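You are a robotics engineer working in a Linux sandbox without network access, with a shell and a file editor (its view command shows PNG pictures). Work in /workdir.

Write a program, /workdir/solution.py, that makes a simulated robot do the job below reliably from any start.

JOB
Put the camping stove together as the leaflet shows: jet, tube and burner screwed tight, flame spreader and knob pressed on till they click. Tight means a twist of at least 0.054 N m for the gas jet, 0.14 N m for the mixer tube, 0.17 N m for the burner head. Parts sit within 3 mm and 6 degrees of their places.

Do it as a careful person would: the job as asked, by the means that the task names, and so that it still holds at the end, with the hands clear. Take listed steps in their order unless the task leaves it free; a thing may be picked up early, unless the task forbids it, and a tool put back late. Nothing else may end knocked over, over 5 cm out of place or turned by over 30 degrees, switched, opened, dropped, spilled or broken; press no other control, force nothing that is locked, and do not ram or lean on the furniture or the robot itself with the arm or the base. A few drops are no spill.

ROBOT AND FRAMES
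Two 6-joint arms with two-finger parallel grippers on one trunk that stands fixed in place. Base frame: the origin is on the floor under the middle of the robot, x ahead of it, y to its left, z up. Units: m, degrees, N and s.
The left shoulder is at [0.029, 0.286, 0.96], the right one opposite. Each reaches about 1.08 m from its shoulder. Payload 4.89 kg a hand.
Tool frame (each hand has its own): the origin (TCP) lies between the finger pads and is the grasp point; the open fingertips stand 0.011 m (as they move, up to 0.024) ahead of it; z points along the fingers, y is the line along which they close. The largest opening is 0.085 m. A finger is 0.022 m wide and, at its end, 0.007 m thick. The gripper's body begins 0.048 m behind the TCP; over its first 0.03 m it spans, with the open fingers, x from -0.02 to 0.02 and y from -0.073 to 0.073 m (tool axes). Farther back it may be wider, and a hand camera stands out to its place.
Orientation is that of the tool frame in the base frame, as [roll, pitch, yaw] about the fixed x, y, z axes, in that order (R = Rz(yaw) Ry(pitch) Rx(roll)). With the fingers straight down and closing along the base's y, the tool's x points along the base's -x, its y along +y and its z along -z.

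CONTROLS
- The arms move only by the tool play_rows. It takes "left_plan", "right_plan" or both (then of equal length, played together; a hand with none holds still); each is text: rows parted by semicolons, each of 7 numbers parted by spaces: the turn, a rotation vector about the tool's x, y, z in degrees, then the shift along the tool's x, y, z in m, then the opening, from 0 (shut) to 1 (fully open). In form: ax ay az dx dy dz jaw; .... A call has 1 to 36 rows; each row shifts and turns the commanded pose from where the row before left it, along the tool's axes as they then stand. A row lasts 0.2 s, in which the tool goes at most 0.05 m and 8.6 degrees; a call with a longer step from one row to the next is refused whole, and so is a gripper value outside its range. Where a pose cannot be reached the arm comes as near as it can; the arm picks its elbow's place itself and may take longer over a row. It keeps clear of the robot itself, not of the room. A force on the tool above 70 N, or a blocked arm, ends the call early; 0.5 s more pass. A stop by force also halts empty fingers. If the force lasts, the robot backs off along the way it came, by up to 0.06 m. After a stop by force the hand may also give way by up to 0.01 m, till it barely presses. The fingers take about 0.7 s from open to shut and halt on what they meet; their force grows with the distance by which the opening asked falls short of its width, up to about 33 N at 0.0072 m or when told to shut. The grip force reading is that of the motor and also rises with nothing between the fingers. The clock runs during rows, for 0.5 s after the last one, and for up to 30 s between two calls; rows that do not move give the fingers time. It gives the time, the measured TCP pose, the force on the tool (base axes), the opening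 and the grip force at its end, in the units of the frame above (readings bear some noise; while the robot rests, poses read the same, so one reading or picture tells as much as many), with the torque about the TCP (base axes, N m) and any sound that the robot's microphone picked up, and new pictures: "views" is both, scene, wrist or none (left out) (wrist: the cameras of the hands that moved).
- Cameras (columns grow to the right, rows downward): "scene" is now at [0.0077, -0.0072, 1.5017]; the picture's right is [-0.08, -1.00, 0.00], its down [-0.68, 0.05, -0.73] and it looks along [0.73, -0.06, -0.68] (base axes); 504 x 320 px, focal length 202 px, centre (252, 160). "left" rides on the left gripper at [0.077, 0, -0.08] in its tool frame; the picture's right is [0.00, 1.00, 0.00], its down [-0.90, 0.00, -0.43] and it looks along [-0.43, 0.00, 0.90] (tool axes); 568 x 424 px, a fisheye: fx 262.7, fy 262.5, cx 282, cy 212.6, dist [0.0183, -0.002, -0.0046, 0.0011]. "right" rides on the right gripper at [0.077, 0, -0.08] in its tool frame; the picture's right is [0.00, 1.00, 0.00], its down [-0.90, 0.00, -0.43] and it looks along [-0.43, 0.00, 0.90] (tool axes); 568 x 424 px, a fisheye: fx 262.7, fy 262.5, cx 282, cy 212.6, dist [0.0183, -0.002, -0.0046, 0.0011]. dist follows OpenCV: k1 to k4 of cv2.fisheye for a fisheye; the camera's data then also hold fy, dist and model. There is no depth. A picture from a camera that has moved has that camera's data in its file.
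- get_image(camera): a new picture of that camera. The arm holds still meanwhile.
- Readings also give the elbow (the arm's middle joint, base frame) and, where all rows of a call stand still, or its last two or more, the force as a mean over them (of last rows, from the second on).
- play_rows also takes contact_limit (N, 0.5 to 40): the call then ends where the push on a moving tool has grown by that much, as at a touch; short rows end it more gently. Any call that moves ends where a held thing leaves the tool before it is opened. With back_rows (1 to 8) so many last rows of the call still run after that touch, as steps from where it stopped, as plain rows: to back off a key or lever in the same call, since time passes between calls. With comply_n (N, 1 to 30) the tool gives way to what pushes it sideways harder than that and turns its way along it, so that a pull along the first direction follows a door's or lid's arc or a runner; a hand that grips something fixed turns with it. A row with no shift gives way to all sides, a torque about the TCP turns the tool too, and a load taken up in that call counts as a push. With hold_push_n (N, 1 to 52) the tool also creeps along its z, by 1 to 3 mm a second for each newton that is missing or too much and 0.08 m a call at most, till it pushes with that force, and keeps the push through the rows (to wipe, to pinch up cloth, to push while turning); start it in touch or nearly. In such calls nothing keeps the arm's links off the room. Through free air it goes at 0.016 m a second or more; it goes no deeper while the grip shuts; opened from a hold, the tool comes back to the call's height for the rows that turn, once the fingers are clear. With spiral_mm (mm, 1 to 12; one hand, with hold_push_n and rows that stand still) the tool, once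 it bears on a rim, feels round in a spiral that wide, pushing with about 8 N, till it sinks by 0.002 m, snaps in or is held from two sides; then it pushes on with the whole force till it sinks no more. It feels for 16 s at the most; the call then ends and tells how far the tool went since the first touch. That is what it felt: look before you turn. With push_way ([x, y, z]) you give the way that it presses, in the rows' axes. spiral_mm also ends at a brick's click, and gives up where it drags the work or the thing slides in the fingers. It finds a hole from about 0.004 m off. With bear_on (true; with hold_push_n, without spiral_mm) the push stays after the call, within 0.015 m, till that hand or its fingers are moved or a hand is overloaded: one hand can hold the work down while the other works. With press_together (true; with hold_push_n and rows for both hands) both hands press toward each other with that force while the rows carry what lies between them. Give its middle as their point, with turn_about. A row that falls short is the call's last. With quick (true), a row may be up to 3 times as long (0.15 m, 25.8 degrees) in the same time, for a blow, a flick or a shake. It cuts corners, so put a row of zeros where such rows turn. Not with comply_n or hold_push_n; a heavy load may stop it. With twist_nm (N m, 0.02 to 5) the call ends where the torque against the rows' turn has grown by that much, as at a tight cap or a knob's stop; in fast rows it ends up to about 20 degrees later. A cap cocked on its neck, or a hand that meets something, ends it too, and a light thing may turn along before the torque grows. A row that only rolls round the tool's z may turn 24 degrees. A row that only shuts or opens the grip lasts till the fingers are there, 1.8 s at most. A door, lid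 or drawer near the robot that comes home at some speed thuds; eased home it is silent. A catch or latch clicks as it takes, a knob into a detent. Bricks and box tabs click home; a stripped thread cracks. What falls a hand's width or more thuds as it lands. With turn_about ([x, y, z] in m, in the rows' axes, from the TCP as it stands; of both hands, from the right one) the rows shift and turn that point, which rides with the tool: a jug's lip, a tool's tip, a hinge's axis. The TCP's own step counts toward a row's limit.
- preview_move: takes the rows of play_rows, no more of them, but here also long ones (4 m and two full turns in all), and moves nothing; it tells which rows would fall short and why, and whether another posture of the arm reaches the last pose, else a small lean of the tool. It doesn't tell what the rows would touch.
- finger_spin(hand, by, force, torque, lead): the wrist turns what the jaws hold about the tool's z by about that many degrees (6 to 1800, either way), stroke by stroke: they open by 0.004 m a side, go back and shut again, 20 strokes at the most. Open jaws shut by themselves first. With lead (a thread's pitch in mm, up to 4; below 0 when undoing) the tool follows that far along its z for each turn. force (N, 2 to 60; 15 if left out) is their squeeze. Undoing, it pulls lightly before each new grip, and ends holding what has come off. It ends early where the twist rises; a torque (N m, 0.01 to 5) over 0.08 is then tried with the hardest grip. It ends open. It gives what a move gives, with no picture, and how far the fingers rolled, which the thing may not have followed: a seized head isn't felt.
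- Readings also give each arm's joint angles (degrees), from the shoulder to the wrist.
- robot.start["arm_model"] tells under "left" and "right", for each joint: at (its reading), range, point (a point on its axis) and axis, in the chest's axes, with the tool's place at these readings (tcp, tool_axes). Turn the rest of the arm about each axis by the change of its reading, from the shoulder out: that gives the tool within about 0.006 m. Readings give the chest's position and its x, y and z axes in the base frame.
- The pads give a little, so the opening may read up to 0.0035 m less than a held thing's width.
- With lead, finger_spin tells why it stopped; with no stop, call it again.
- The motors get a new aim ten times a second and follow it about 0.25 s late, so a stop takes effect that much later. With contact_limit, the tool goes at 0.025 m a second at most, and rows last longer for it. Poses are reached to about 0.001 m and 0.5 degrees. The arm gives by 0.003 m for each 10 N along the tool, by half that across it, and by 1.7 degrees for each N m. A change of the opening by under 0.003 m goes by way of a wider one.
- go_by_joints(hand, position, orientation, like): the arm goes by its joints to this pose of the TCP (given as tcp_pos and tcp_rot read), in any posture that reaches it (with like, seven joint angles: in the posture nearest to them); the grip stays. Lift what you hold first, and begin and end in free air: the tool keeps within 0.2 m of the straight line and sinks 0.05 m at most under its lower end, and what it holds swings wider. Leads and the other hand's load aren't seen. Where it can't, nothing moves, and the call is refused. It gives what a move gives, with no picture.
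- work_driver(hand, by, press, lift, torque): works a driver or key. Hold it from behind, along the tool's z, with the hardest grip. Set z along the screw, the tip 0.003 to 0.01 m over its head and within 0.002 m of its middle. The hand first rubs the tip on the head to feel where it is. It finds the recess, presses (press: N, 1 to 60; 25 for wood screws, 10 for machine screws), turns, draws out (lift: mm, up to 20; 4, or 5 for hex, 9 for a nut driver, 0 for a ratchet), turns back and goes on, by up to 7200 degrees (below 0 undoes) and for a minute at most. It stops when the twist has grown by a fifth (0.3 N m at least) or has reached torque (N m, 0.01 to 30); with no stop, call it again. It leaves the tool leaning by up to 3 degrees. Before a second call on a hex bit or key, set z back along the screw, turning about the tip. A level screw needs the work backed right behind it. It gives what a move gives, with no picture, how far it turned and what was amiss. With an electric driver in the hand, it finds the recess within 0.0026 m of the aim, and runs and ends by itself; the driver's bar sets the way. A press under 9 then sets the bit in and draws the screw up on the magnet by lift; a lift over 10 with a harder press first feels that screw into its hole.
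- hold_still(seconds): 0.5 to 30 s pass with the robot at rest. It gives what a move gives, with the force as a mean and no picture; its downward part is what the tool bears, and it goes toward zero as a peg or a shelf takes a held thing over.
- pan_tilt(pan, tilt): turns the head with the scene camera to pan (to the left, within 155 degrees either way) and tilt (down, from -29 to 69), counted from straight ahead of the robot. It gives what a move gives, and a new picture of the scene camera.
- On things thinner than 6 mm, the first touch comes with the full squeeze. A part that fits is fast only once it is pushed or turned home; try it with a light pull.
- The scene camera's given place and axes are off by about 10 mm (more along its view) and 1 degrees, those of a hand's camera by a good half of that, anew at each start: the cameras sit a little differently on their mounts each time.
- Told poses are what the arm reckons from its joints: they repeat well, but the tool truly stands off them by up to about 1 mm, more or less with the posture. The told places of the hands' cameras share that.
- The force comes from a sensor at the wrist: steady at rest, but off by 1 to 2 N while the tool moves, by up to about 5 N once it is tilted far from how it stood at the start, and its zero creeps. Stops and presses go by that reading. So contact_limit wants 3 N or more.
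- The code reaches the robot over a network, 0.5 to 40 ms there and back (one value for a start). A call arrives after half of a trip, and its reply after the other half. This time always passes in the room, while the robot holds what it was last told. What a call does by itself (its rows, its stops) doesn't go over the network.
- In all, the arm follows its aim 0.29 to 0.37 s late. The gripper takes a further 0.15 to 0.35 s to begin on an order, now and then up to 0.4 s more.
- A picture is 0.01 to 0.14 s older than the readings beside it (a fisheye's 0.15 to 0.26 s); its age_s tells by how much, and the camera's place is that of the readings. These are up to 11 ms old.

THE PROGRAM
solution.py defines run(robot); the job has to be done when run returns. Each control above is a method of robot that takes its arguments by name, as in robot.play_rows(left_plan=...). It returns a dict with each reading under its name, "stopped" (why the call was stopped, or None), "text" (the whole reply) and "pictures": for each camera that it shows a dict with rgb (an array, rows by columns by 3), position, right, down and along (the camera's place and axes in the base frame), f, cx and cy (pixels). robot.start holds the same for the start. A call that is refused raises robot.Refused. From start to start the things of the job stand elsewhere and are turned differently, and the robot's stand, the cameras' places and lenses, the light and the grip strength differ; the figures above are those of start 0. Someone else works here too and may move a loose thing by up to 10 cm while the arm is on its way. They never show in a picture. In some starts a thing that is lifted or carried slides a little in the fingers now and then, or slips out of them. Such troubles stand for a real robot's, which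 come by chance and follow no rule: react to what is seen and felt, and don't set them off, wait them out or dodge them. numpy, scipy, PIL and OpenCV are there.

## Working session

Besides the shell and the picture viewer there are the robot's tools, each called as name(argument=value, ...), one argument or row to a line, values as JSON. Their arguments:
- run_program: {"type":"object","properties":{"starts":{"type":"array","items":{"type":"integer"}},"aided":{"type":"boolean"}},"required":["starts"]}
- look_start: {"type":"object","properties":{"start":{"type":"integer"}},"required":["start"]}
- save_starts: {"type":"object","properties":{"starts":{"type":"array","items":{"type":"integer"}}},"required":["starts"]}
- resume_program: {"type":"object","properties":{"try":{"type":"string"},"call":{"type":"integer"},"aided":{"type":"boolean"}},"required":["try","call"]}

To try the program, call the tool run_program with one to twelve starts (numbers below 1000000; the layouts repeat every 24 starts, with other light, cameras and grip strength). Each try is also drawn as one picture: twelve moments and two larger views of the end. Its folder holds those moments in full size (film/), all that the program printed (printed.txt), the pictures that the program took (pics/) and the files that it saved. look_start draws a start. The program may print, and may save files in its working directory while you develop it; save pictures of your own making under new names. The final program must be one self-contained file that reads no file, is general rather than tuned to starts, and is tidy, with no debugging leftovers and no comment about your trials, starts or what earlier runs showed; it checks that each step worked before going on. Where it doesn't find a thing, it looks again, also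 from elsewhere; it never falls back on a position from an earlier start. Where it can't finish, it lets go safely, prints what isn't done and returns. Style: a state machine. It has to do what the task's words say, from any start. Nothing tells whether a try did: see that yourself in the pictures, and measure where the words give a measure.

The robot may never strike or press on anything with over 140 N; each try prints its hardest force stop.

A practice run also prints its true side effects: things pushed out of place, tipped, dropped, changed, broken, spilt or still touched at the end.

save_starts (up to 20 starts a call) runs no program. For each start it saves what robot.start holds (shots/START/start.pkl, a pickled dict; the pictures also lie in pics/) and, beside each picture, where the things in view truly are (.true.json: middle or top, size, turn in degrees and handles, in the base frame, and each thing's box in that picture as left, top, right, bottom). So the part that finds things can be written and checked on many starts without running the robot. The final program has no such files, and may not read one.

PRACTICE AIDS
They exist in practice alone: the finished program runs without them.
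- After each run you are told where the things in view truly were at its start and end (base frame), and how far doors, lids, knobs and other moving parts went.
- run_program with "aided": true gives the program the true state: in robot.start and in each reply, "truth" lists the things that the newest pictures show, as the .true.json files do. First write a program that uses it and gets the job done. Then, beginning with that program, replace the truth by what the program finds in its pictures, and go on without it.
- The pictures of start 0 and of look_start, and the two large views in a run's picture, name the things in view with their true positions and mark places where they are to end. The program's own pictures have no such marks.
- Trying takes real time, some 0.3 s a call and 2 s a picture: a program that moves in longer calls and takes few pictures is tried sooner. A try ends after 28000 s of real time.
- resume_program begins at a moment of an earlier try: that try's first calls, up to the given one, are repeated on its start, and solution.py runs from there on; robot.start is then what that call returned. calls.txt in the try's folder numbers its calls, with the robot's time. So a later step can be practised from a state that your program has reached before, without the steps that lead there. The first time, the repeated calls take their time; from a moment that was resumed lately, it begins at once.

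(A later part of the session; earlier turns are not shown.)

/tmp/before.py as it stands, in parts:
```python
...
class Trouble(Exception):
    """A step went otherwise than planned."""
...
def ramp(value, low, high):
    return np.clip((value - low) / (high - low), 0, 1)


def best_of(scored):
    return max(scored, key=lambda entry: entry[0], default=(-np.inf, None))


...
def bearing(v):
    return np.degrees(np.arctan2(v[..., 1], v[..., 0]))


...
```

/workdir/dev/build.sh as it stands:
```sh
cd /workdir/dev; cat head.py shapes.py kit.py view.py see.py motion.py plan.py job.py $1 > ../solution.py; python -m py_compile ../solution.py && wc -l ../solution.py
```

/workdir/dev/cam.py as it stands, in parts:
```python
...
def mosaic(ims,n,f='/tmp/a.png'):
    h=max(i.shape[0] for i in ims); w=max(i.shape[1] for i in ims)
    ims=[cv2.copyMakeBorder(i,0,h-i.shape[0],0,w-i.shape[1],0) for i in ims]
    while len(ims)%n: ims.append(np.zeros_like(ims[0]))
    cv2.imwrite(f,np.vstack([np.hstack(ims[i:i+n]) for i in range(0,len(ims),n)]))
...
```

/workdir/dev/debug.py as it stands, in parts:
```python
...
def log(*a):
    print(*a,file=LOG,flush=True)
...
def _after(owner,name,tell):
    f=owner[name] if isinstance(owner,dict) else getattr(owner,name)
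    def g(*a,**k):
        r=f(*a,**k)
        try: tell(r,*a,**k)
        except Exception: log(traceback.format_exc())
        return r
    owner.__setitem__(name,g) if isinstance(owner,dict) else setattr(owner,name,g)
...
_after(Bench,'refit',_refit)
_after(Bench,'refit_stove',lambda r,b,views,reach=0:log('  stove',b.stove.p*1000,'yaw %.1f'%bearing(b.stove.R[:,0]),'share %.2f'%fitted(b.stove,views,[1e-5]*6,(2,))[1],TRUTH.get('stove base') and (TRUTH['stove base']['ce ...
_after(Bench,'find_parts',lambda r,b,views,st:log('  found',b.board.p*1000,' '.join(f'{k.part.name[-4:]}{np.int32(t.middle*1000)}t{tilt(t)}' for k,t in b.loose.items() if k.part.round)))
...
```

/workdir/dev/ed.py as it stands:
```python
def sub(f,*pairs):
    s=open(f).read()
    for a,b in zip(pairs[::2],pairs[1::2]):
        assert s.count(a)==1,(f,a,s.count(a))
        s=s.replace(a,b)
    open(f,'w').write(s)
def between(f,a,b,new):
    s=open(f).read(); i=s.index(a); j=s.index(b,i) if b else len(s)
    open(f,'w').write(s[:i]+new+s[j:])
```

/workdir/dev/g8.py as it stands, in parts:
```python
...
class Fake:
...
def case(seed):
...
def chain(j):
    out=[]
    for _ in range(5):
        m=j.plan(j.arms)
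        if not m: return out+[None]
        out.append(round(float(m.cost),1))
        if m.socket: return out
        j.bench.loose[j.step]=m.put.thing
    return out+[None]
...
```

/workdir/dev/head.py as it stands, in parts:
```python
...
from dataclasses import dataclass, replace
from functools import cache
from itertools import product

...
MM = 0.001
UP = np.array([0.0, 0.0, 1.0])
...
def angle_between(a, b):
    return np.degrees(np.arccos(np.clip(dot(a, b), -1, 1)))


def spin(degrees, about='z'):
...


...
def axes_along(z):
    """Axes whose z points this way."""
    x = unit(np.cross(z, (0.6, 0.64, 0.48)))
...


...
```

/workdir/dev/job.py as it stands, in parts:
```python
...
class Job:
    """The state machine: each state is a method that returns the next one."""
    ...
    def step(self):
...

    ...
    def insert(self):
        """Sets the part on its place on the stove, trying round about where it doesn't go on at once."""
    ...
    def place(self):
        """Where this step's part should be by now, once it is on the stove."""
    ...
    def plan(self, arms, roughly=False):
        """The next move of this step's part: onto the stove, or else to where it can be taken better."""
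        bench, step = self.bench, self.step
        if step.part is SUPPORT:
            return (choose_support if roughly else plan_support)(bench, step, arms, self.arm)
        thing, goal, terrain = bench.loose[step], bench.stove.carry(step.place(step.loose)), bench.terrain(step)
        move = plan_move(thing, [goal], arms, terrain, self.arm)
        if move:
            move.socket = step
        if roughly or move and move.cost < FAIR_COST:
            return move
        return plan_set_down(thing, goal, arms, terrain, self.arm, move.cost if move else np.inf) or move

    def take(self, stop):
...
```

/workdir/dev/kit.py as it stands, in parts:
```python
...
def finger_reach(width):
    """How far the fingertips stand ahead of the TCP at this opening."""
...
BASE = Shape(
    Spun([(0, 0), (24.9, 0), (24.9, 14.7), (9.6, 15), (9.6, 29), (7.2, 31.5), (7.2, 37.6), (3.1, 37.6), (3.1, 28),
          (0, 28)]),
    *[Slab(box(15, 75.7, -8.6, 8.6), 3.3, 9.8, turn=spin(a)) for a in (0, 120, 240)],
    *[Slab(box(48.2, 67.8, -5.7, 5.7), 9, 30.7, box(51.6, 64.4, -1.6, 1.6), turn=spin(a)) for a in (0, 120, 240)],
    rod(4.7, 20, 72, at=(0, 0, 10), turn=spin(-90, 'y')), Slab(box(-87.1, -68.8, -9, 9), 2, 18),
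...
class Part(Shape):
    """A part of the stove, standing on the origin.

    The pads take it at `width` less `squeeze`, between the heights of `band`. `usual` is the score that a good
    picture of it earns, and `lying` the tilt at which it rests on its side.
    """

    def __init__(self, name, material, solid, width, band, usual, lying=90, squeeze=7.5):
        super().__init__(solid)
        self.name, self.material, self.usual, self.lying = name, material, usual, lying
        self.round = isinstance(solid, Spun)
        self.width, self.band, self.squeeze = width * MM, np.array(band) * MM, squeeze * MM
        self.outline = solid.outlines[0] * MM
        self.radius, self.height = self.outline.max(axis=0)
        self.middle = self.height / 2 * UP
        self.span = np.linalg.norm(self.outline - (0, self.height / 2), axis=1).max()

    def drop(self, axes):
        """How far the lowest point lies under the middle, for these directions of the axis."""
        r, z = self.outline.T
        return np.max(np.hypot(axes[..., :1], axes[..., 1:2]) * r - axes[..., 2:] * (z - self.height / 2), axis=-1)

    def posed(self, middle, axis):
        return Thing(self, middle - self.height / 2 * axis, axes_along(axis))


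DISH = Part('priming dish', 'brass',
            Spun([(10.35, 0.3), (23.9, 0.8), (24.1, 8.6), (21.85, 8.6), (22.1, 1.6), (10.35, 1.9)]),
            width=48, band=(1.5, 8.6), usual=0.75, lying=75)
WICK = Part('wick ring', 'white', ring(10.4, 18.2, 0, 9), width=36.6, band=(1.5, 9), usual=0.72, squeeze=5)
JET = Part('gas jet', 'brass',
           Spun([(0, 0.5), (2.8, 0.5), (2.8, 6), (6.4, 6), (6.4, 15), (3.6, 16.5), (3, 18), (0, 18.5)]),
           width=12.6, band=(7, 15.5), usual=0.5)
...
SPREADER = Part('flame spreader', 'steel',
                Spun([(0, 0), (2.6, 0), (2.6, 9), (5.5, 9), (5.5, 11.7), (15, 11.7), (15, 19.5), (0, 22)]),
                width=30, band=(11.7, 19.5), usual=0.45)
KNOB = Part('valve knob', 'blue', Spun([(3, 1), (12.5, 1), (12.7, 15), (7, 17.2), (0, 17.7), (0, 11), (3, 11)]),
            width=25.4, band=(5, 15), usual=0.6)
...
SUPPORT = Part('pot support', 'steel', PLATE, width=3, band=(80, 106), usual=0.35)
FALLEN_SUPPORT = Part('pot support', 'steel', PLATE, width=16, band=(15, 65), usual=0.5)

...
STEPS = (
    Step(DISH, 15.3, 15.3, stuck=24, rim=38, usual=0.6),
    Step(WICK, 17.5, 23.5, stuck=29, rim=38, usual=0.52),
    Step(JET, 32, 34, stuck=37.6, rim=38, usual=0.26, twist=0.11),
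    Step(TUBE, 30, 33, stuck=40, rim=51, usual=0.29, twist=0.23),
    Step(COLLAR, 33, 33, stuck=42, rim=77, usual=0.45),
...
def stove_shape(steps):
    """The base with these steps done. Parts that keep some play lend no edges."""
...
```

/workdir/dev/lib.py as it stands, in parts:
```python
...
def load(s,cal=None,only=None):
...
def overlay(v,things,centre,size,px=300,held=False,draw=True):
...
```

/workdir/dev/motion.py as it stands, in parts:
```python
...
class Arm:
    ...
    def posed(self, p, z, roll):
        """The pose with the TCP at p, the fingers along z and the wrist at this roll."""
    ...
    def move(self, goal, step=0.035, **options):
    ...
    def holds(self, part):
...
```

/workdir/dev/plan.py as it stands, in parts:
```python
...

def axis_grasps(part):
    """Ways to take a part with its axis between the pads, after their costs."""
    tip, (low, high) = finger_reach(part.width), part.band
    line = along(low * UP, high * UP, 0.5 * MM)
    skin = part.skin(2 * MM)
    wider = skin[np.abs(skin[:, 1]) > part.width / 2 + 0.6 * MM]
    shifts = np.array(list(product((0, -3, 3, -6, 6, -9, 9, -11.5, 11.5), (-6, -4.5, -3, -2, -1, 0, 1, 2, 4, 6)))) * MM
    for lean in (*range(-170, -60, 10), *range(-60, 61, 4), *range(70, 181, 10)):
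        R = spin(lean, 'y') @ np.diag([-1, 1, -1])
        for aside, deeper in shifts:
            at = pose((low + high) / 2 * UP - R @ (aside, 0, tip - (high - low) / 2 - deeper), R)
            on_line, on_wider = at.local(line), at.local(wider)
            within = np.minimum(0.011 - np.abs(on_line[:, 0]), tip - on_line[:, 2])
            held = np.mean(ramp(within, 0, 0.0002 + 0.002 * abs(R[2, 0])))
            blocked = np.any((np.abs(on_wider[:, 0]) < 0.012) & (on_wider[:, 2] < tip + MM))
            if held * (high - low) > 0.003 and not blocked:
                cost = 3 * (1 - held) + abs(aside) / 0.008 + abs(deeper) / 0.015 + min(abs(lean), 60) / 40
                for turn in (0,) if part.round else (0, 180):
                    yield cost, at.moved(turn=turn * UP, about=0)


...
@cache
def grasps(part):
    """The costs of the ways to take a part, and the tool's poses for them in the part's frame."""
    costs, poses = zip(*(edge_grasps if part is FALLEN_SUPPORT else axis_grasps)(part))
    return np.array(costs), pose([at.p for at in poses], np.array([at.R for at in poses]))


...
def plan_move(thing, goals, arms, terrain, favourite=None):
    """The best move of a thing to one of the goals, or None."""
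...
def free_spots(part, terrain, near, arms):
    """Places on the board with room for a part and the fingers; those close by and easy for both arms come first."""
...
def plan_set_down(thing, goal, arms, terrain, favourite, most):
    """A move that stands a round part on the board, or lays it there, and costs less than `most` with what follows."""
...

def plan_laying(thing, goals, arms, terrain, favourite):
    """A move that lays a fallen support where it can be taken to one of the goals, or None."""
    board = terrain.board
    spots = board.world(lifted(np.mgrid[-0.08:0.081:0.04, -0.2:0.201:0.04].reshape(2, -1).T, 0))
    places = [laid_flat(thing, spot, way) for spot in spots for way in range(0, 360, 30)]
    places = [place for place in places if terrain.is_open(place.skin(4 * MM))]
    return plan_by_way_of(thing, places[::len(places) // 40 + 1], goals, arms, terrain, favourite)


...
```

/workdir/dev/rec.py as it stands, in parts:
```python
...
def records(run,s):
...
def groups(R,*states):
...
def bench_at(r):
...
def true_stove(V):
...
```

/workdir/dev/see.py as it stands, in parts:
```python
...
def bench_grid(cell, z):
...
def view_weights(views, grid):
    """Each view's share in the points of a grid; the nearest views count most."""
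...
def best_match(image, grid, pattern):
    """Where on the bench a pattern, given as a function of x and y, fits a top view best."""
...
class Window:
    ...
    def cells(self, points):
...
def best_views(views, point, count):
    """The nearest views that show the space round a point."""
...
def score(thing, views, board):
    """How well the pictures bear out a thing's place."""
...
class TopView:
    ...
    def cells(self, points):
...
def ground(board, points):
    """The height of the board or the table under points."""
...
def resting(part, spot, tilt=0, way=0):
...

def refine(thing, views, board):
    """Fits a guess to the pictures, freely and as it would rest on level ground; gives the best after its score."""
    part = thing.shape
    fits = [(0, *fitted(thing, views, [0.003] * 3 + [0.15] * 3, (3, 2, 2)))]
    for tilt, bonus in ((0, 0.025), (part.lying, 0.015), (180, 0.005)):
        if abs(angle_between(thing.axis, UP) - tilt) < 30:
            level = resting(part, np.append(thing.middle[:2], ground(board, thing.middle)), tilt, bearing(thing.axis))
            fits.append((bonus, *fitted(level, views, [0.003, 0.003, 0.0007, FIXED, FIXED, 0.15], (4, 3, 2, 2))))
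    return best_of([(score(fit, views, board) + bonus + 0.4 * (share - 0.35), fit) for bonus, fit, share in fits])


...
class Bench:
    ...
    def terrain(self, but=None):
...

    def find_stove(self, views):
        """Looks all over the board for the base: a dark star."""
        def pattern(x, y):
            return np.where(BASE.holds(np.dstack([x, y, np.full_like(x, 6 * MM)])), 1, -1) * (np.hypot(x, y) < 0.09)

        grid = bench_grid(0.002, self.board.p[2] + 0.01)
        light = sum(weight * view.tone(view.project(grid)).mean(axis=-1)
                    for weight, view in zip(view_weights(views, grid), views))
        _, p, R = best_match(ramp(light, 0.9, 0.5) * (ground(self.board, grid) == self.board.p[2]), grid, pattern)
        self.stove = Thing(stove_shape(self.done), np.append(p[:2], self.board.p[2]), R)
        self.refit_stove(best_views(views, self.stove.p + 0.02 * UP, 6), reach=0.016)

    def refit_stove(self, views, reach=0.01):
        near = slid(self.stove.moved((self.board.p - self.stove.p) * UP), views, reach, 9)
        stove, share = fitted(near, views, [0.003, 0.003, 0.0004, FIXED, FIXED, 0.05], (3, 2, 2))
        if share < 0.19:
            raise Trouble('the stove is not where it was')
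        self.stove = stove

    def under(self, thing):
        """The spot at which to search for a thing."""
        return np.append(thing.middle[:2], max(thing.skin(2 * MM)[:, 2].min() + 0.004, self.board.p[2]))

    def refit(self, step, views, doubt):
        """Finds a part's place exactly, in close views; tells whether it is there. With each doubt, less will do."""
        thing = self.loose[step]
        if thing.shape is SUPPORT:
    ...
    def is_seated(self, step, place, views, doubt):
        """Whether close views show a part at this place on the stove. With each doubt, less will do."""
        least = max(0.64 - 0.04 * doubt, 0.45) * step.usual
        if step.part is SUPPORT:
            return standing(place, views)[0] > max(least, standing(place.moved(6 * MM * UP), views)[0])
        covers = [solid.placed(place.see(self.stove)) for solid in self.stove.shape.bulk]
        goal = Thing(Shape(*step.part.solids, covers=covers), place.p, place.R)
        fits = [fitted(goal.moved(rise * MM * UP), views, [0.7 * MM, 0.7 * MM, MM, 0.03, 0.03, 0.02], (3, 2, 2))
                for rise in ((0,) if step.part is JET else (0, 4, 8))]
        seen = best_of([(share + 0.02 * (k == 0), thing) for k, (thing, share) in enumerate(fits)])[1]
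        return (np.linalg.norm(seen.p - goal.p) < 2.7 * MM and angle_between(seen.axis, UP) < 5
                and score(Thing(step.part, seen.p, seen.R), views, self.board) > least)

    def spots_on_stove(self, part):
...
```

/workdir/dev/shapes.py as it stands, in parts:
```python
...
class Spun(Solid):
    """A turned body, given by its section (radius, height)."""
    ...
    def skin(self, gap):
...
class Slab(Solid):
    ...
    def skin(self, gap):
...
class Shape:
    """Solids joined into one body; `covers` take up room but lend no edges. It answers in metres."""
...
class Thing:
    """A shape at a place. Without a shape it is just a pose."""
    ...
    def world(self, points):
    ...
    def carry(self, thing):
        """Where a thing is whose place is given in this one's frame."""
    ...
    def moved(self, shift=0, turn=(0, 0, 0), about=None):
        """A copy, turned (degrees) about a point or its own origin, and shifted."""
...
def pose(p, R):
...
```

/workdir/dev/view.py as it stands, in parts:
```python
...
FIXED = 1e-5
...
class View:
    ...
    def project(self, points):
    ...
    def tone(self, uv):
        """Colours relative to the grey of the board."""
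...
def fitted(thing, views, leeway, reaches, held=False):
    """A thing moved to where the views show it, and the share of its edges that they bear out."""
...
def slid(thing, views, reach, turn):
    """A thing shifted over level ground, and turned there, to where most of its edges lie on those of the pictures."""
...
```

```bash
cd /workdir/dev; cat > /tmp/e.py <<'EOF'
import sys; sys.path.insert(0,'/workdir/dev')
from ed import *
sub('kit.py',
'''    The pads take it at `width` less `squeeze`, between the heights of `band`. `usual` is the score that a good
    picture of it earns, and `lying` the tilt at which it rests on its side.
    """

    def __init__(self, name, material, solid, width, band, usual, lying=90, squeeze=7.5):
        super().__init__(solid)
        self.name, self.material, self.usual, self.lying = name, material, usual, lying
''','''    The pads take it `by` its sides, edges or ends, at `width` less `squeeze`, between the heights of `band`.
    `usual` is the score that a good picture of it earns, and `lying` the tilt at which it rests on its side.
    """

    def __init__(self, name, material, solid, width, band, usual, lying=90, squeeze=7.5, by='sides'):
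        super().__init__(solid)
        self.name, self.material, self.usual, self.lying, self.by = name, material, usual, lying, by
''',
'''        return Thing(self, middle - self.height / 2 * axis, axes_along(axis))
''','''        return Thing(self, middle - self.height / 2 * axis, axes_along(axis))

    @cached_property
    def endwise(self):
        """The same part, taken by its ends."""
        part = copy(self)
        part.by, part.width = 'ends', self.height
        return part
''',
"band=(15, 65), usual=0.5)","band=(15, 65), usual=0.5, by='edges')")
sub('head.py','from functools import cache\n','from functools import cache, cached_property\n')
sub('plan.py','def axis_grasps(part):','def side_grasps(part):',
'''@cache
def grasps(part):''','''def end_grasps(part):
    """Ways to take a lying part with a pad on each end, after their costs."""
    for side, aside, depth in product((90, -90), (0, -4, 4, -8, 8), (2, 4)):
        R = spin(side, 'x')
        yield abs(aside) / 8 - depth / 4, pose(part.middle - R @ (aside * MM, 0, finger_reach(part.width) - depth * MM), R)


@cache
def grasps(part):''',
"zip(*(edge_grasps if part is FALLEN_SUPPORT else axis_grasps)(part))","zip(*{'sides': side_grasps, 'edges': edge_grasps, 'ends': end_grasps}[part.by](part))",
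'''def plan_laying(''','''def plan_clearing(thing, arms, terrain, favourite):
    """A move that brings a round part into the open, the same way up as it is now, or None."""
    part, tilt = thing.shape, angle_between(thing.axis, UP)
    rest = min((0, part.lying, 180), key=lambda rest: abs(rest - tilt))
    for shape in (part, part.endwise) if rest == part.lying else (part,):
        ways = range(0, 360, 60) if rest == part.lying else (0,)
        stands = [resting(shape, spot, rest, way) for spot in free_spots(part, terrain, thing.p, arms) for way in ways]
        if move := plan_move(Thing(shape, thing.p, thing.R), stands, arms, terrain, favourite):
            return move
    return None


def plan_laying(''')
sub('job.py','''        return plan_set_down(thing, goal, arms, terrain, self.arm, move.cost if move else np.inf) or move
''','''        move = plan_set_down(thing, goal, arms, terrain, self.arm, move.cost if move else np.inf) or move
        return move or plan_clearing(thing, arms, terrain, self.arm)
''')
EOF
python /tmp/e.py; sed -n 1,200p shapes.py | grep -n "class Shape" -A45 | head -70; sed -i 's/j.bench.loose\[j.step\]=m.put.thing/j.bench.loose[j.step]=Thing(j.step.part,m.put.thing.p,m.put.thing.R); out[-1]=(out[-1],m.put.thing.shape.by[0],round(float(angle_between(m.put.thing.axis,UP))))/' g8.py
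export OMP_NUM_THREADS=1 OPENBLAS_NUM_THREADS=1; (timeout 560 python g8.py '[20,26,30,64,76,4]' > /tmp/p0.txt &) ; timeout 560 python g8.py '[94,114,57,71,79]'; sleep 45; cat /tmp/p0.txt
```

```text
110:class Shape:
111-    """Solids joined into one body; `covers` take up room but lend no edges. It answers in metres."""
112-
113-    RAY = np.concatenate([[0], np.arange(0.5, 12, 1), np.arange(12, 70, 1.7)])
114-    material = None
115-
116-    def __init__(self, *solids, covers=()):
117-        self.solids, self.bulk = solids, (*solids, *covers)
118-
119-    def holds(self, p):
120-        return np.any([s.holds((p / MM - s.at) @ s.turn) for s in self.bulk], axis=0)
121-
122-    def hides(self, p, eye):
123-        return self.holds(p[:, None] + unit(eye - p)[:, None] * self.RAY[:, None] * MM).any(axis=1)
124-
125-    def edges(self, eye, gap):
126-        """Points and directions of the edges that show from `eye`."""
127-        lines = [((p @ s.turn.T + s.at) * MM, t @ s.turn.T)
128-                 for s in self.solids for p, t in s.edges((eye / MM - s.at) @ s.turn, gap / MM)]
129-        points, tangents = map(np.vstack, zip(*lines))
130-        shown = ~self.hides(points, eye) & (np.abs(dot(unit(eye - points), tangents)) < 0.95)
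131-        return points[shown], tangents[shown]
132-
133-    @cache
134-    def skin(self, gap):
135-        """Points all over the surface."""
136-        return np.vstack([(s.skin(gap / MM) @ s.turn.T + s.at) * MM for s in self.bulk])
137-
138-
139-class Wire:
140-    """Straight edges (mm) that always show."""
141-
142-    def __init__(self, lines, gap):
143-        pieces = [(along(np.array(a, float), b, gap) * MM, unit(np.subtract(b, a))) for a, b in lines]
144-        self.points = np.vstack([p for p, _ in pieces])
145-        self.tangents = np.vstack([np.tile(t, (len(p), 1)) for p, t in pieces])
146-
147-    def edges(self, eye, gap):
148-        return self.points, self.tangents
149-
150-
151-class Thing:
152-    """A shape at a place. Without a shape it is just a pose."""
153-
154-    def __init__(self, shape, p=(0, 0, 0), R=np.eye(3)):
155-        self.shape, self.p, self.R = shape, np.array(p, float), R
94 (21, 7) gas jet tilt 90 [-36  30   5] x 793 [None] 49s
114 (21, 28) burner head tilt 180 [-47 -24  14] x 833 [None] 36s
57 (21, 7) burner head tilt 180 [ 23 -41  14] x 852 [(4.6, 's', 180), (6.9, 's', 90), 5.0] 50s
71 (26, 61) gas jet tilt 90 [-47  49   6] x 831 [(0.2, 'e', 90), 7.2] 41s
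79 (21, 26) valve knob tilt 180 [114 -54   8] x 994 [(3.7, 's', 180), (7.9, 's', 90), 5.4] 69s
20 (26, 56) gas jet tilt 90 [72 16  5] x 952 [None] 35s
26 (26, 52) air collar tilt 90 [209 212   2] x 1089 [None] 57s
30 (21, 26) gas jet tilt 90 [-5 42  6] x 874 [None] 38s
64 (25, 38) valve knob tilt 180 [ 2 43  9] x 781 [(8.8, 's', 180), (6.9, 's', 90), 4.8] 69s
76 (25, 39) flame spreader tilt 40 [ 45 -24   9] x 876 [None] 29s
```

```bash
cd /workdir/dev; cat /tmp/p0.txt | tail -1; cat > g9.py <<'EOF'
from g8 import *
ims=[]
for seed in eval(sys.argv[1]):
    key,j,tilt=case(seed); b=j.bench; t=b.loose[j.step]; T=b.terrain(j.step)
    i,k=T.cells(t.middle); H=T.bare[i-70:i+70,k-70:k+70]-b.board.p[2]+.012
    m=cv2.applyColorMap(np.uint8(np.clip(H/.08,0,1)*255),cv2.COLORMAP_VIRIDIS)
    a,c=T.cells(t.skin(MM)); m[a-i+70,c-k+70]=(0,0,255)
    m=cv2.resize(m[::-1,::-1],None,fx=2.5,fy=2.5,interpolation=cv2.INTER_NEAREST); cv2.putText(m,f'{seed} {t.shape.name}',(5,20),0,.6,(255,255,255)); ims.append(m)
mosaic(ims,4)
EOF
python g9.py '[94,20,30,114,76,26,4,71]'
```

```text
4 (25, 45) valve knob tilt 180 [ 42 -85   9] x 820 [(3.8, 's', 180), (6.9, 's', 90), 4.5] 71s
```

View /tmp/a.png

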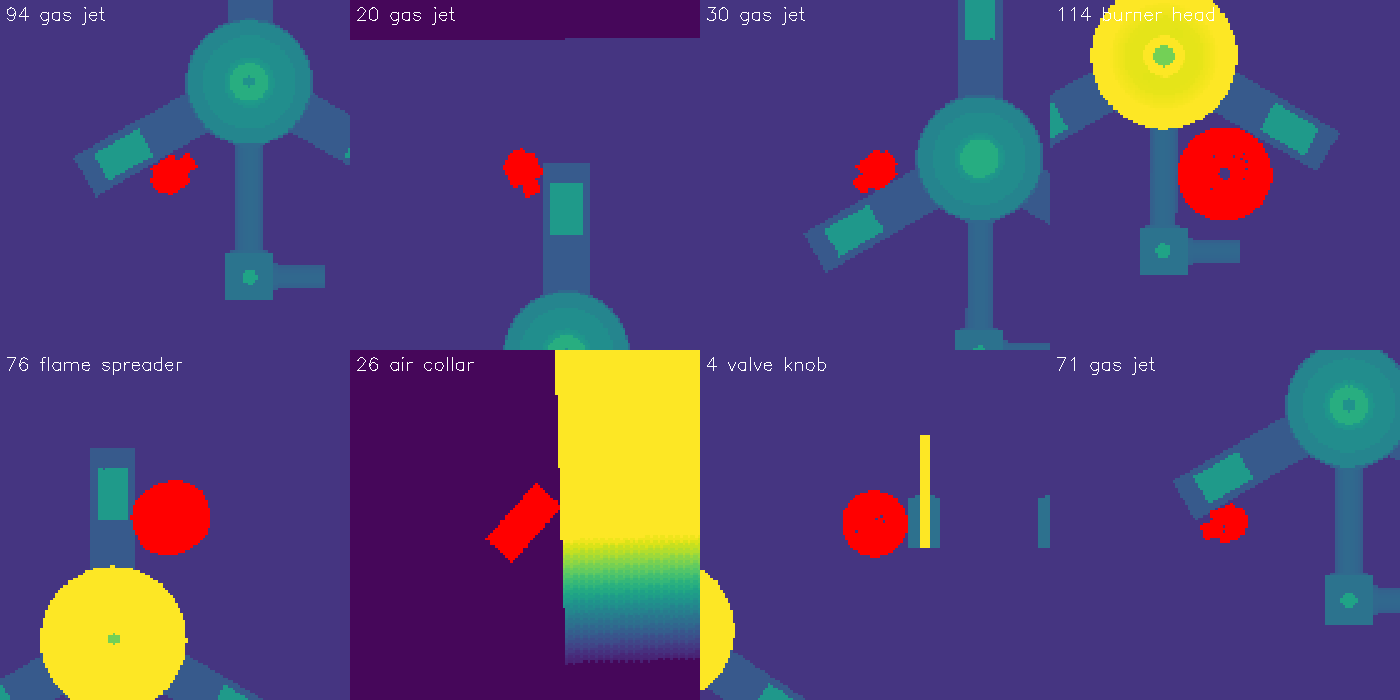

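```bash
cd /workdir/dev; cat > /tmp/e.py <<'EOF'
import sys; sys.path.insert(0,'/workdir/dev')
from ed import *
between('see.py','    def find_stove(self, views):','    def under(self, thing):','''    def find_stove(self, views):
        """Looks for the base where it was, and all over the board for its three dark legs."""
        def pattern(x, y):
            legs = BASE.holds(np.dstack([x, y, np.full_like(x, 6 * MM)]))
            return np.where(legs, 1, -1) * (np.abs(np.hypot(x, y) - 0.06) < 0.03)

        grid = bench_grid(0.002, self.board.p[2] + 0.01)
        light = sum(weight * view.tone(view.project(grid)).mean(axis=-1)
                    for weight, view in zip(view_weights(views, grid), views))
        _, p, R = best_match(ramp(light, 0.9, 0.5) * (ground(self.board, grid) == self.board.p[2]), grid, pattern)
        places = filter(None, (Thing(stove_shape(self.done), p, R), self.stove))
        self.fit_stove([(place, best_views(views, place.p + 0.015 * UP, 6)) for place in places], reach=0.016)

    def refit_stove(self, views):
        self.fit_stove([(self.stove, views)], reach=0.01)

    def fit_stove(self, sights, reach):
        """Takes the stove to be where it fits best, within reach of some places, each given with its views."""
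        starts = [(slid(place.moved((self.board.p - place.p) * UP), views, reach, 9), views) for place, views in sights]
        fits = [fitted(start, views, [0.003, 0.003, 0.0004, FIXED, FIXED, 0.05], (3, 2, 2)) for start, views in starts]
        share, stove = best_of([(share, stove) for stove, share in fits])
        if share < 0.19:
            raise Trouble('the stove is not where it was')
        self.stove = stove

''')
sub('debug.py',"_after(Bench,'refit_stove',lambda r,b,views,reach=0:log('  stove',b.stove.p*1000,'yaw %.1f'%bearing(b.stove.R[:,0]),'share %.2f'%fitted(b.stove,views,[1e-5]*6,(2,))[1]",
"_after(Bench,'fit_stove',lambda r,b,sights,reach=0:log('  stove',b.stove.p*1000,'yaw %.1f'%bearing(b.stove.R[:,0]),'share %.2f'%fitted(b.stove,sights[-1][1],[1e-5]*6,(2,))[1]")
EOF
python /tmp/e.py; cat > g7.py <<'EOF'
from rec import *
for run,s in eval(sys.argv[1]):
  R=records(run,s); G=[]
  for r in R:
    if r['state']=='survey':
        if G and len(G[-1])<12 and r['n']-G[-1][-1]['n']<8: G[-1].append(r)
        else: G.append([r])
  out=[]
  for g in G:
    if len(g)<12: continue
    V=[view(r) for r in g]; r0=g[0] if g[0]['board'] else next(r for r in R if r['board']); b=bench_at(r0); ts=true_stove(V); b.stove=None
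    try: b.find_stove(V); out.append('%d:%.0f'%(r0['step'],np.linalg.norm(b.stove.p[:2]-ts[0])*1000))
    except Trouble: out.append('%d:FAIL'%r0['step'])
  print(run,s,' '.join(out),flush=True)
EOF
export OMP_NUM_THREADS=1 OPENBLAS_NUM_THREADS=1; (timeout 560 python g7.py '[(29,0),(29,6),(29,12)]+[(26,s) for s in (47,50,52,56,61,70)]+[(21,s) for s in (7,26,28)]' > /tmp/p0.txt 2>&1 &) ; timeout 560 python g7.py '[(29,15),(29,18),(29,21)]+[(24,s) for s in (29,30,33,34,36,37)]+[(25,s) for s in (38,39,41,42,44,45)]'; sleep 5; cat /tmp/p0.txt
```

```text
29 15 0:0 0:0 1:0 2:1 2:0 3:1 3:1 4:1 5:1 6:1 7:0 9:1
29 18 0:1 0:1 0:1 1:1 2:0 3:1 3:0 4:1 5:1 6:1 7:1 8:1 9:1
29 21 0:1 0:1 1:1 2:1 2:1 2:0 2:1 3:0 3:1 4:0 5:0 6:0 7:1 7:0 7:0 7:0 7:0 7:0 8:1 8:1 9:1 10:1
24 29 0:0
24 30 0:0
24 33 0:1 6:1
24 34 0:0 9:0
24 36 0:1
24 37 0:0 0:0 0:0 0:0 2:0
25 38 0:0 3:1
25 39 0:0 1:0
25 41 0:0
25 42 0:1 6:1
25 44 0:0
25 45 0:0 2:1
29 0 0:1 0:1 1:1 2:1 2:1 3:1 4:1 5:2 6:1 7:1 7:1 7:1 7:1 7:1 7:1 8:1 8:1 8:1 8:1 8:1 8:1 8:1 9:1 9:1
29 6 0:0 0:0 0:0 1:0 1:0 2:0 2:0 2:0 3:1 3:1 3:1 4:1 5:1 6:0 7:0 8:0 9:1
29 12 0:0 0:1 1:0 2:1 2:1 3:1 4:1 4:1 5:1 5:1 5:1 6:1 7:1 8:1 9:1
26 47 0:1
26 50 0:0 9:1 11:0
26 52 0:0 9:1
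26 56 0:1
26 61 0:0
26 70 0:1 2:0
21 7 0:1
21 26 0:1 2:0 11:1
```

```bash
cd /workdir/dev; cat > g10.py <<'EOF'
from rec import *
# collect close views of the spreader
import os
out=[]
for d in sorted(glob.glob('/workdir/runs/02[14569]_start*')):
    a,s=map(int,os.path.basename(d).split('_start')); R=records(a,s)
    for g in groups(R,'inspect','check'):
        if g[0]['step']==7 and len(g)==3:
            t=[x for r in g for x in r['truth'] if x['name']=='flame spreader']
            if t: out.append((a,s,g,t[-1]))
pickle.dump(out,open('/tmp/spr.pkl','wb')); print(len(out))
EOF
python g10.py; cat > g11.py <<'EOF'
from rec import *
D=pickle.load(open('/tmp/spr.pkl','rb')); ims=[]
for a,s,g,t in D:
    if t['tilt']>170 and g[0]['n'] in (1408,1409,1410,1411,1412) or len(ims)<24 and (t['tilt']>170 and g[0]['state']=='inspect' and len(ims)%9==0): pass
sel=[d for d in D if d[3]['tilt']>170]
for a,s,g,t in sel: print(a,s,g[0]['n'],g[0]['state'],t['centre'])
pick=[sel[0],sel[-1],sel[len(sel)//2]]+[d for d in D if d[3]['tilt']<5 and d[2][0]['state']=='check'][:1]
for a,s,g,t in pick:
    for r in g: ims.append(overlay(view(r),[],t['centre'],.07,230))
mosaic(ims,6)
EOF
python g11.py
```

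```text
88
21 46 573 inspect [0.644, 0.05, 0.751]
26 70 511 inspect [0.644, 0.05, 0.751]
29 0 906 inspect [0.857, -0.235, 0.762]
29 0 953 inspect [0.857, -0.235, 0.762]
29 0 1000 inspect [0.857, -0.235, 0.762]
29 0 1047 inspect [0.857, -0.235, 0.762]
29 0 1056 inspect [0.857, -0.235, 0.762]
29 0 1103 inspect [0.857, -0.235, 0.762]
29 0 1150 inspect [0.857, -0.235, 0.762]
29 0 1172 check [0.831, -0.099, 0.856]
29 21 1366 inspect [0.712, -0.062, 0.762]
29 21 1375 inspect [0.712, -0.062, 0.762]
29 21 1384 inspect [0.712, -0.062, 0.762]
29 21 1411 check [0.77, -0.032, 0.856]
29 21 1471 check [0.769, -0.031, 0.856]
29 21 1529 check [0.769, -0.032, 0.856]
29 21 1589 check [0.77, -0.033, 0.856]
29 21 1649 check [0.77, -0.032, 0.856]
29 21 1709 check [0.77, -0.032, 0.856]
```

View /tmp/a.png

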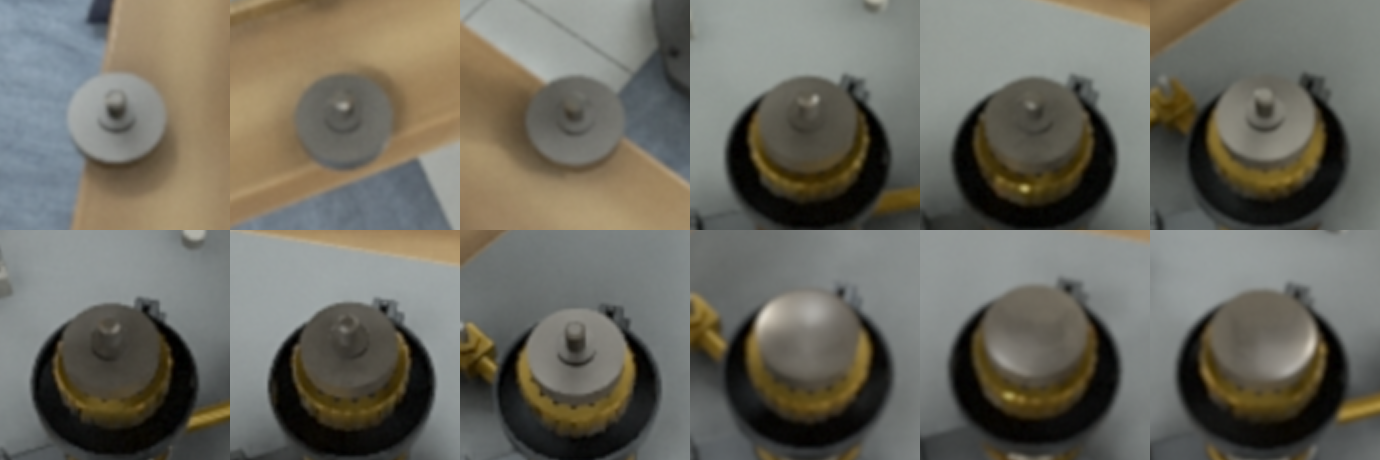

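```bash
cd /workdir/dev; cat > g11.py <<'EOF'
from rec import *
D=pickle.load(open('/tmp/spr.pkl','rb'))
STEM=Shape(Spun([(0,0),(2.6,0),(2.6,9),(5.5,9),(5.5,11.7),(0,11.7)]))
out={}
for a,s,g,t in D:
    if 8<t['tilt']<170: continue
    V=[view(r) for r in g]; b=bench_at(g[0])
    up=SPREADER.posed(np.array(t['centre'])-(.009*UP if t['tilt']>170 else 0),UP)
    up,sh=fitted(up,V,[.002]*3+[.05]*3,(3,2,2))
    f=up.moved(turn=up.R[:,0]*180,about=up.world(.0156*UP))
    st,sh2=fitted(Thing(STEM,f.p,f.R),V,[.0007]*3+[.02]*3,(2,2))
    f2,sh3=fitted(f,V,[.001]*3+[.03]*3,(2,2))
    out.setdefault((t['tilt']>170,g[0]['state']),[]).append((round(sh2,2),round(sh3-sh,2),round(score(f2,V,b.board)-score(up,V,b.board),2)))
for k,v in out.items(): print(k,len(v)); print(np.array(sorted(v)).T)
EOF
python g11.py
```

```text
(False, 'inspect') 30
[[ 0.02  0.02  0.02  0.03  0.03  0.03  0.03  0.03  0.03  0.03  0.03  0.04  0.04  0.04  0.04  0.04  0.05  0.05  0.05  0.05  0.05  0.06  0.06  0.06  0.06  0.06  0.07  0.08  0.08  0.08]
 [-0.14 -0.14 -0.12 -0.19 -0.17 -0.16 -0.15 -0.14 -0.14 -0.14 -0.13 -0.18 -0.16 -0.16 -0.13 -0.11 -0.17 -0.16 -0.15 -0.14 -0.14 -0.17 -0.16 -0.16 -0.15 -0.13 -0.17 -0.14 -0.13 -0.11]
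 [-0.07 -0.07 -0.06 -0.06 -0.06 -0.07 -0.07 -0.08 -0.08 -0.07 -0.06 -0.09 -0.09 -0.07 -0.06 -0.05 -0.06 -0.05 -0.07 -0.08 -0.07 -0.06 -0.09 -0.06 -0.05 -0.06 -0.06 -0.06 -0.06 -0.09]]
(False, 'check') 30
[[ 0.02  0.02  0.02  0.03  0.03  0.03  0.03  0.03  0.03  0.03  0.03  0.03  0.03  0.03  0.03  0.04  0.04  0.04  0.04  0.05  0.05  0.05  0.05  0.05  0.05  0.05  0.06  0.06  0.07  0.08]
 [-0.19 -0.17 -0.13 -0.19 -0.19 -0.18 -0.18 -0.18 -0.18 -0.18 -0.17 -0.16 -0.16 -0.15 -0.14 -0.18 -0.18 -0.17 -0.17 -0.19 -0.18 -0.17 -0.16 -0.15 -0.14 -0.13 -0.16 -0.16 -0.13 -0.15]
 [-0.09 -0.08 -0.06 -0.07 -0.06 -0.08 -0.08 -0.07 -0.07 -0.05 -0.07 -0.08 -0.07 -0.07 -0.07 -0.07 -0.06 -0.06 -0.06 -0.07 -0.06 -0.06 -0.07 -0.06 -0.06 -0.07 -0.08 -0.05 -0.06 -0.07]]
(True, 'inspect') 12
[[ 0.15  0.16  0.17  0.18  0.19  0.19  0.2   0.2   0.2   0.26  0.27  0.27]
 [-0.05 -0.05 -0.04 -0.05 -0.13 -0.04 -0.11 -0.05 -0.04 -0.06 -0.06 -0.06]
 [-0.02 -0.01 -0.01 -0.02 -0.02  0.   -0.02 -0.01  0.   -0.   -0.01 -0.  ]]
(True, 'check') 7
[[ 0.2   0.21  0.21  0.22  0.22  0.22  0.26]
 [-0.11 -0.08 -0.07 -0.1  -0.09 -0.09 -0.11]
 [-0.02 -0.01 -0.02 -0.02 -0.02 -0.02 -0.01]]
```

```bash
cd /workdir/dev; cat > /tmp/e.py <<'EOF'
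import sys; sys.path.insert(0,'/workdir/dev')
from ed import *
sub('kit.py','''KNOB = Part(''','''SPREADER_STEM = Shape(Spun([(0, 0), (2.6, 0), (2.6, 9), (5.5, 9), (5.5, 11.7), (0, 11.7)]))
KNOB = Part(''')
sub('see.py','''def refine(thing, views, board):''','''def as_it_faces(thing, views):
    """Turns a spreader over where the pictures have its stem on top: its disc alone fits either way up."""
    if thing.shape is SPREADER and angle_between(thing.axis, UP) < 30:
        turned = thing.moved(turn=180 * thing.R[:, 0], about=thing.world(SPREADER.band.mean() * UP))
        if fitted(Thing(SPREADER_STEM, turned.p, turned.R), views, [0.7 * MM] * 3 + [0.02] * 3, (2, 2))[1] > 0.115:
            return turned
    return thing


def refine(thing, views, board):''',
'''    return best_of([(score(fit, views, board) + bonus + 0.4 * (share - 0.35), fit) for bonus, fit, share in fits])
''','''    value, fit = best_of([(score(fit, views, board) + bonus + 0.4 * (share - 0.35), fit) for bonus, fit, share in fits])
    return value, as_it_faces(fit, views)
''',
'''        return (np.linalg.norm(seen.p - goal.p) < 2.7 * MM and angle_between(seen.axis, UP) < 5
                and score(Thing(step.part, seen.p, seen.R), views, self.board) > least)
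''','''        seen = as_it_faces(Thing(step.part, seen.p, seen.R), views)
        return (np.linalg.norm(seen.p - goal.p) < 2.7 * MM and angle_between(seen.axis, UP) < 5
                and score(seen, views, self.board) > least)
''')
EOF
python /tmp/e.py; cat > g12.py <<'EOF'
from rec import *
D=pickle.load(open('/tmp/spr.pkl','rb')); step=STEPS[7]
for a,s,g,t in D[int(sys.argv[1])::2]:
    V=[view(r) for r in g]; b=bench_at(g[0]); b.loose[step]=b.loose.get(step)
    if g[0]['state']=='check':
        b.refit_stove(V); ok=b.is_seated(step,b.stove.carry(step.place(85.5)),V,0)
        if ok!=(t['tilt']<8) or t['tilt']>8: print(a,s,g[0]['n'],'seated',ok,t['tilt'],flush=True)
        if ok: continue
    ok=b.refit(step,V,0); f=b.loose[step]; e=(f.middle-t['centre'])*1000
    if not ok or t['tilt']>8 or np.linalg.norm(e)>2.5 or abs(angle_between(f.axis,UP)-t['tilt'])>5: print(a,s,g[0]['n'],'refit',ok,e,'tilt %.0f'%angle_between(f.axis,UP),t['tilt'],flush=True)
EOF
export OMP_NUM_THREADS=1 OPENBLAS_NUM_THREADS=1; (timeout 560 python g12.py 0 > /tmp/p0.txt 2>&1 &) ; timeout 560 python g12.py 1; sleep 15; cat /tmp/p0.txt
```

```text
21 46 595 refit True [ 0.58  0.3  -0.06] tilt 90 90
21 46 670 refit True [0.13 0.09 0.12] tilt 90 90
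21 46 730 refit True [-0.36  0.17  0.12] tilt 90 90
21 46 828 refit True [-0.03  0.06 -0.16] tilt 41 44
24 29 565 refit True [-0.21  0.13  0.3 ] tilt 90 90
26 70 533 refit True [ 0.75  0.51 -0.3 ] tilt 90 90
29 0 953 refit False [ 1.16 -0.85 -8.83] tilt 2 180
29 0 1047 refit False [ 0.93 -0.8  -8.77] tilt 1 180
29 0 1103 refit False [ 0.9  -0.83 -8.74] tilt 1 180
29 0 1172 seated False 180
29 0 1172 refit True [ 1.2  -0.85  0.22] tilt 179 180
29 21 1375 refit True [-0.82 -0.11  0.33] tilt 178 180
29 21 1411 seated False 180
29 21 1411 refit True [-0.65  0.21 -0.62] tilt 179 180
29 21 1529 seated False 180
29 21 1529 refit True [ 0.05  0.29 -0.77] tilt 179 180
29 21 1649 seated False 180
29 21 1649 refit True [ 0.11  0.3  -0.7 ] tilt 179 180
21 46 573 refit True [ 0.42  0.41 -0.47] tilt 180 180
21 46 603 refit True [ 0.44  0.28 -0.  ] tilt 90 90
21 46 722 refit True [-0.2  -0.21  0.05] tilt 90 90
21 46 770 seated False 45
21 46 770 refit True [ 0.5   0.18 -0.31] tilt 44 45
26 70 511 refit True [0.23 0.11 0.28] tilt 180 180
29 0 906 refit False [ 0.97 -0.79 -8.77] tilt 1 180
29 0 1000 refit False [ 0.9  -0.56 -8.95] tilt 1 180
29 0 1056 refit False [ 0.63 -0.86 -9.05] tilt 2 180
29 0 1150 refit False [ 1.   -0.49 -9.02] tilt 2 180
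29 21 1366 refit True [-0.65 -0.11  0.7 ] tilt 178 180
29 21 1384 refit True [-0.41  0.16  0.53] tilt 178 180
29 21 1471 seated False 180
29 21 1471 refit True [ 0.    0.26 -0.76] tilt 179 180
29 21 1589 seated False 180
29 21 1589 refit True [-0.44  0.89 -0.73] tilt 179 180
29 21 1709 seated False 180
29 21 1709 refit True [-0.52  0.17 -0.68] tilt 178 180
```

```bash
cd /workdir/dev; cat > g13.py <<'EOF'
from g8 import *
D=pickle.load(open('/tmp/spr.pkl','rb')); step=STEPS[7]; ims=[]
for a,s,g,t in D:
    if (a,s)!=(29,0) or g[0]['n'] not in(906,953,1047): continue
    V=[view(r) for r in g]; b=bench_at(g[0])
    for d in range(4):
        if b.refit(step,V,d): break
    f=b.loose[step]; print(g[0]['n'],d,(f.middle-t['centre'])*1000,angle_between(f.axis,UP)); ims+=[overlay(v,[f],t['centre'],.09,230) for v in V]
mosaic(ims,6)
j=Job(Fake(0)); j.bench=b
for arm in j.arms: arm.aim=arm.home
print(chain(j))
EOF
python g13.py
```

```text
906 2 [ 0.9 -0.8  0.1] 179.99999914622634
953 2 [ 0.78 -0.72  0.27] 179.99999914622634
1047 2 [ 1.1  -0.64  0.43] 174.0322225587499
[(8.4, 's', 180), (6.4, 's', 90), 5.5]
```

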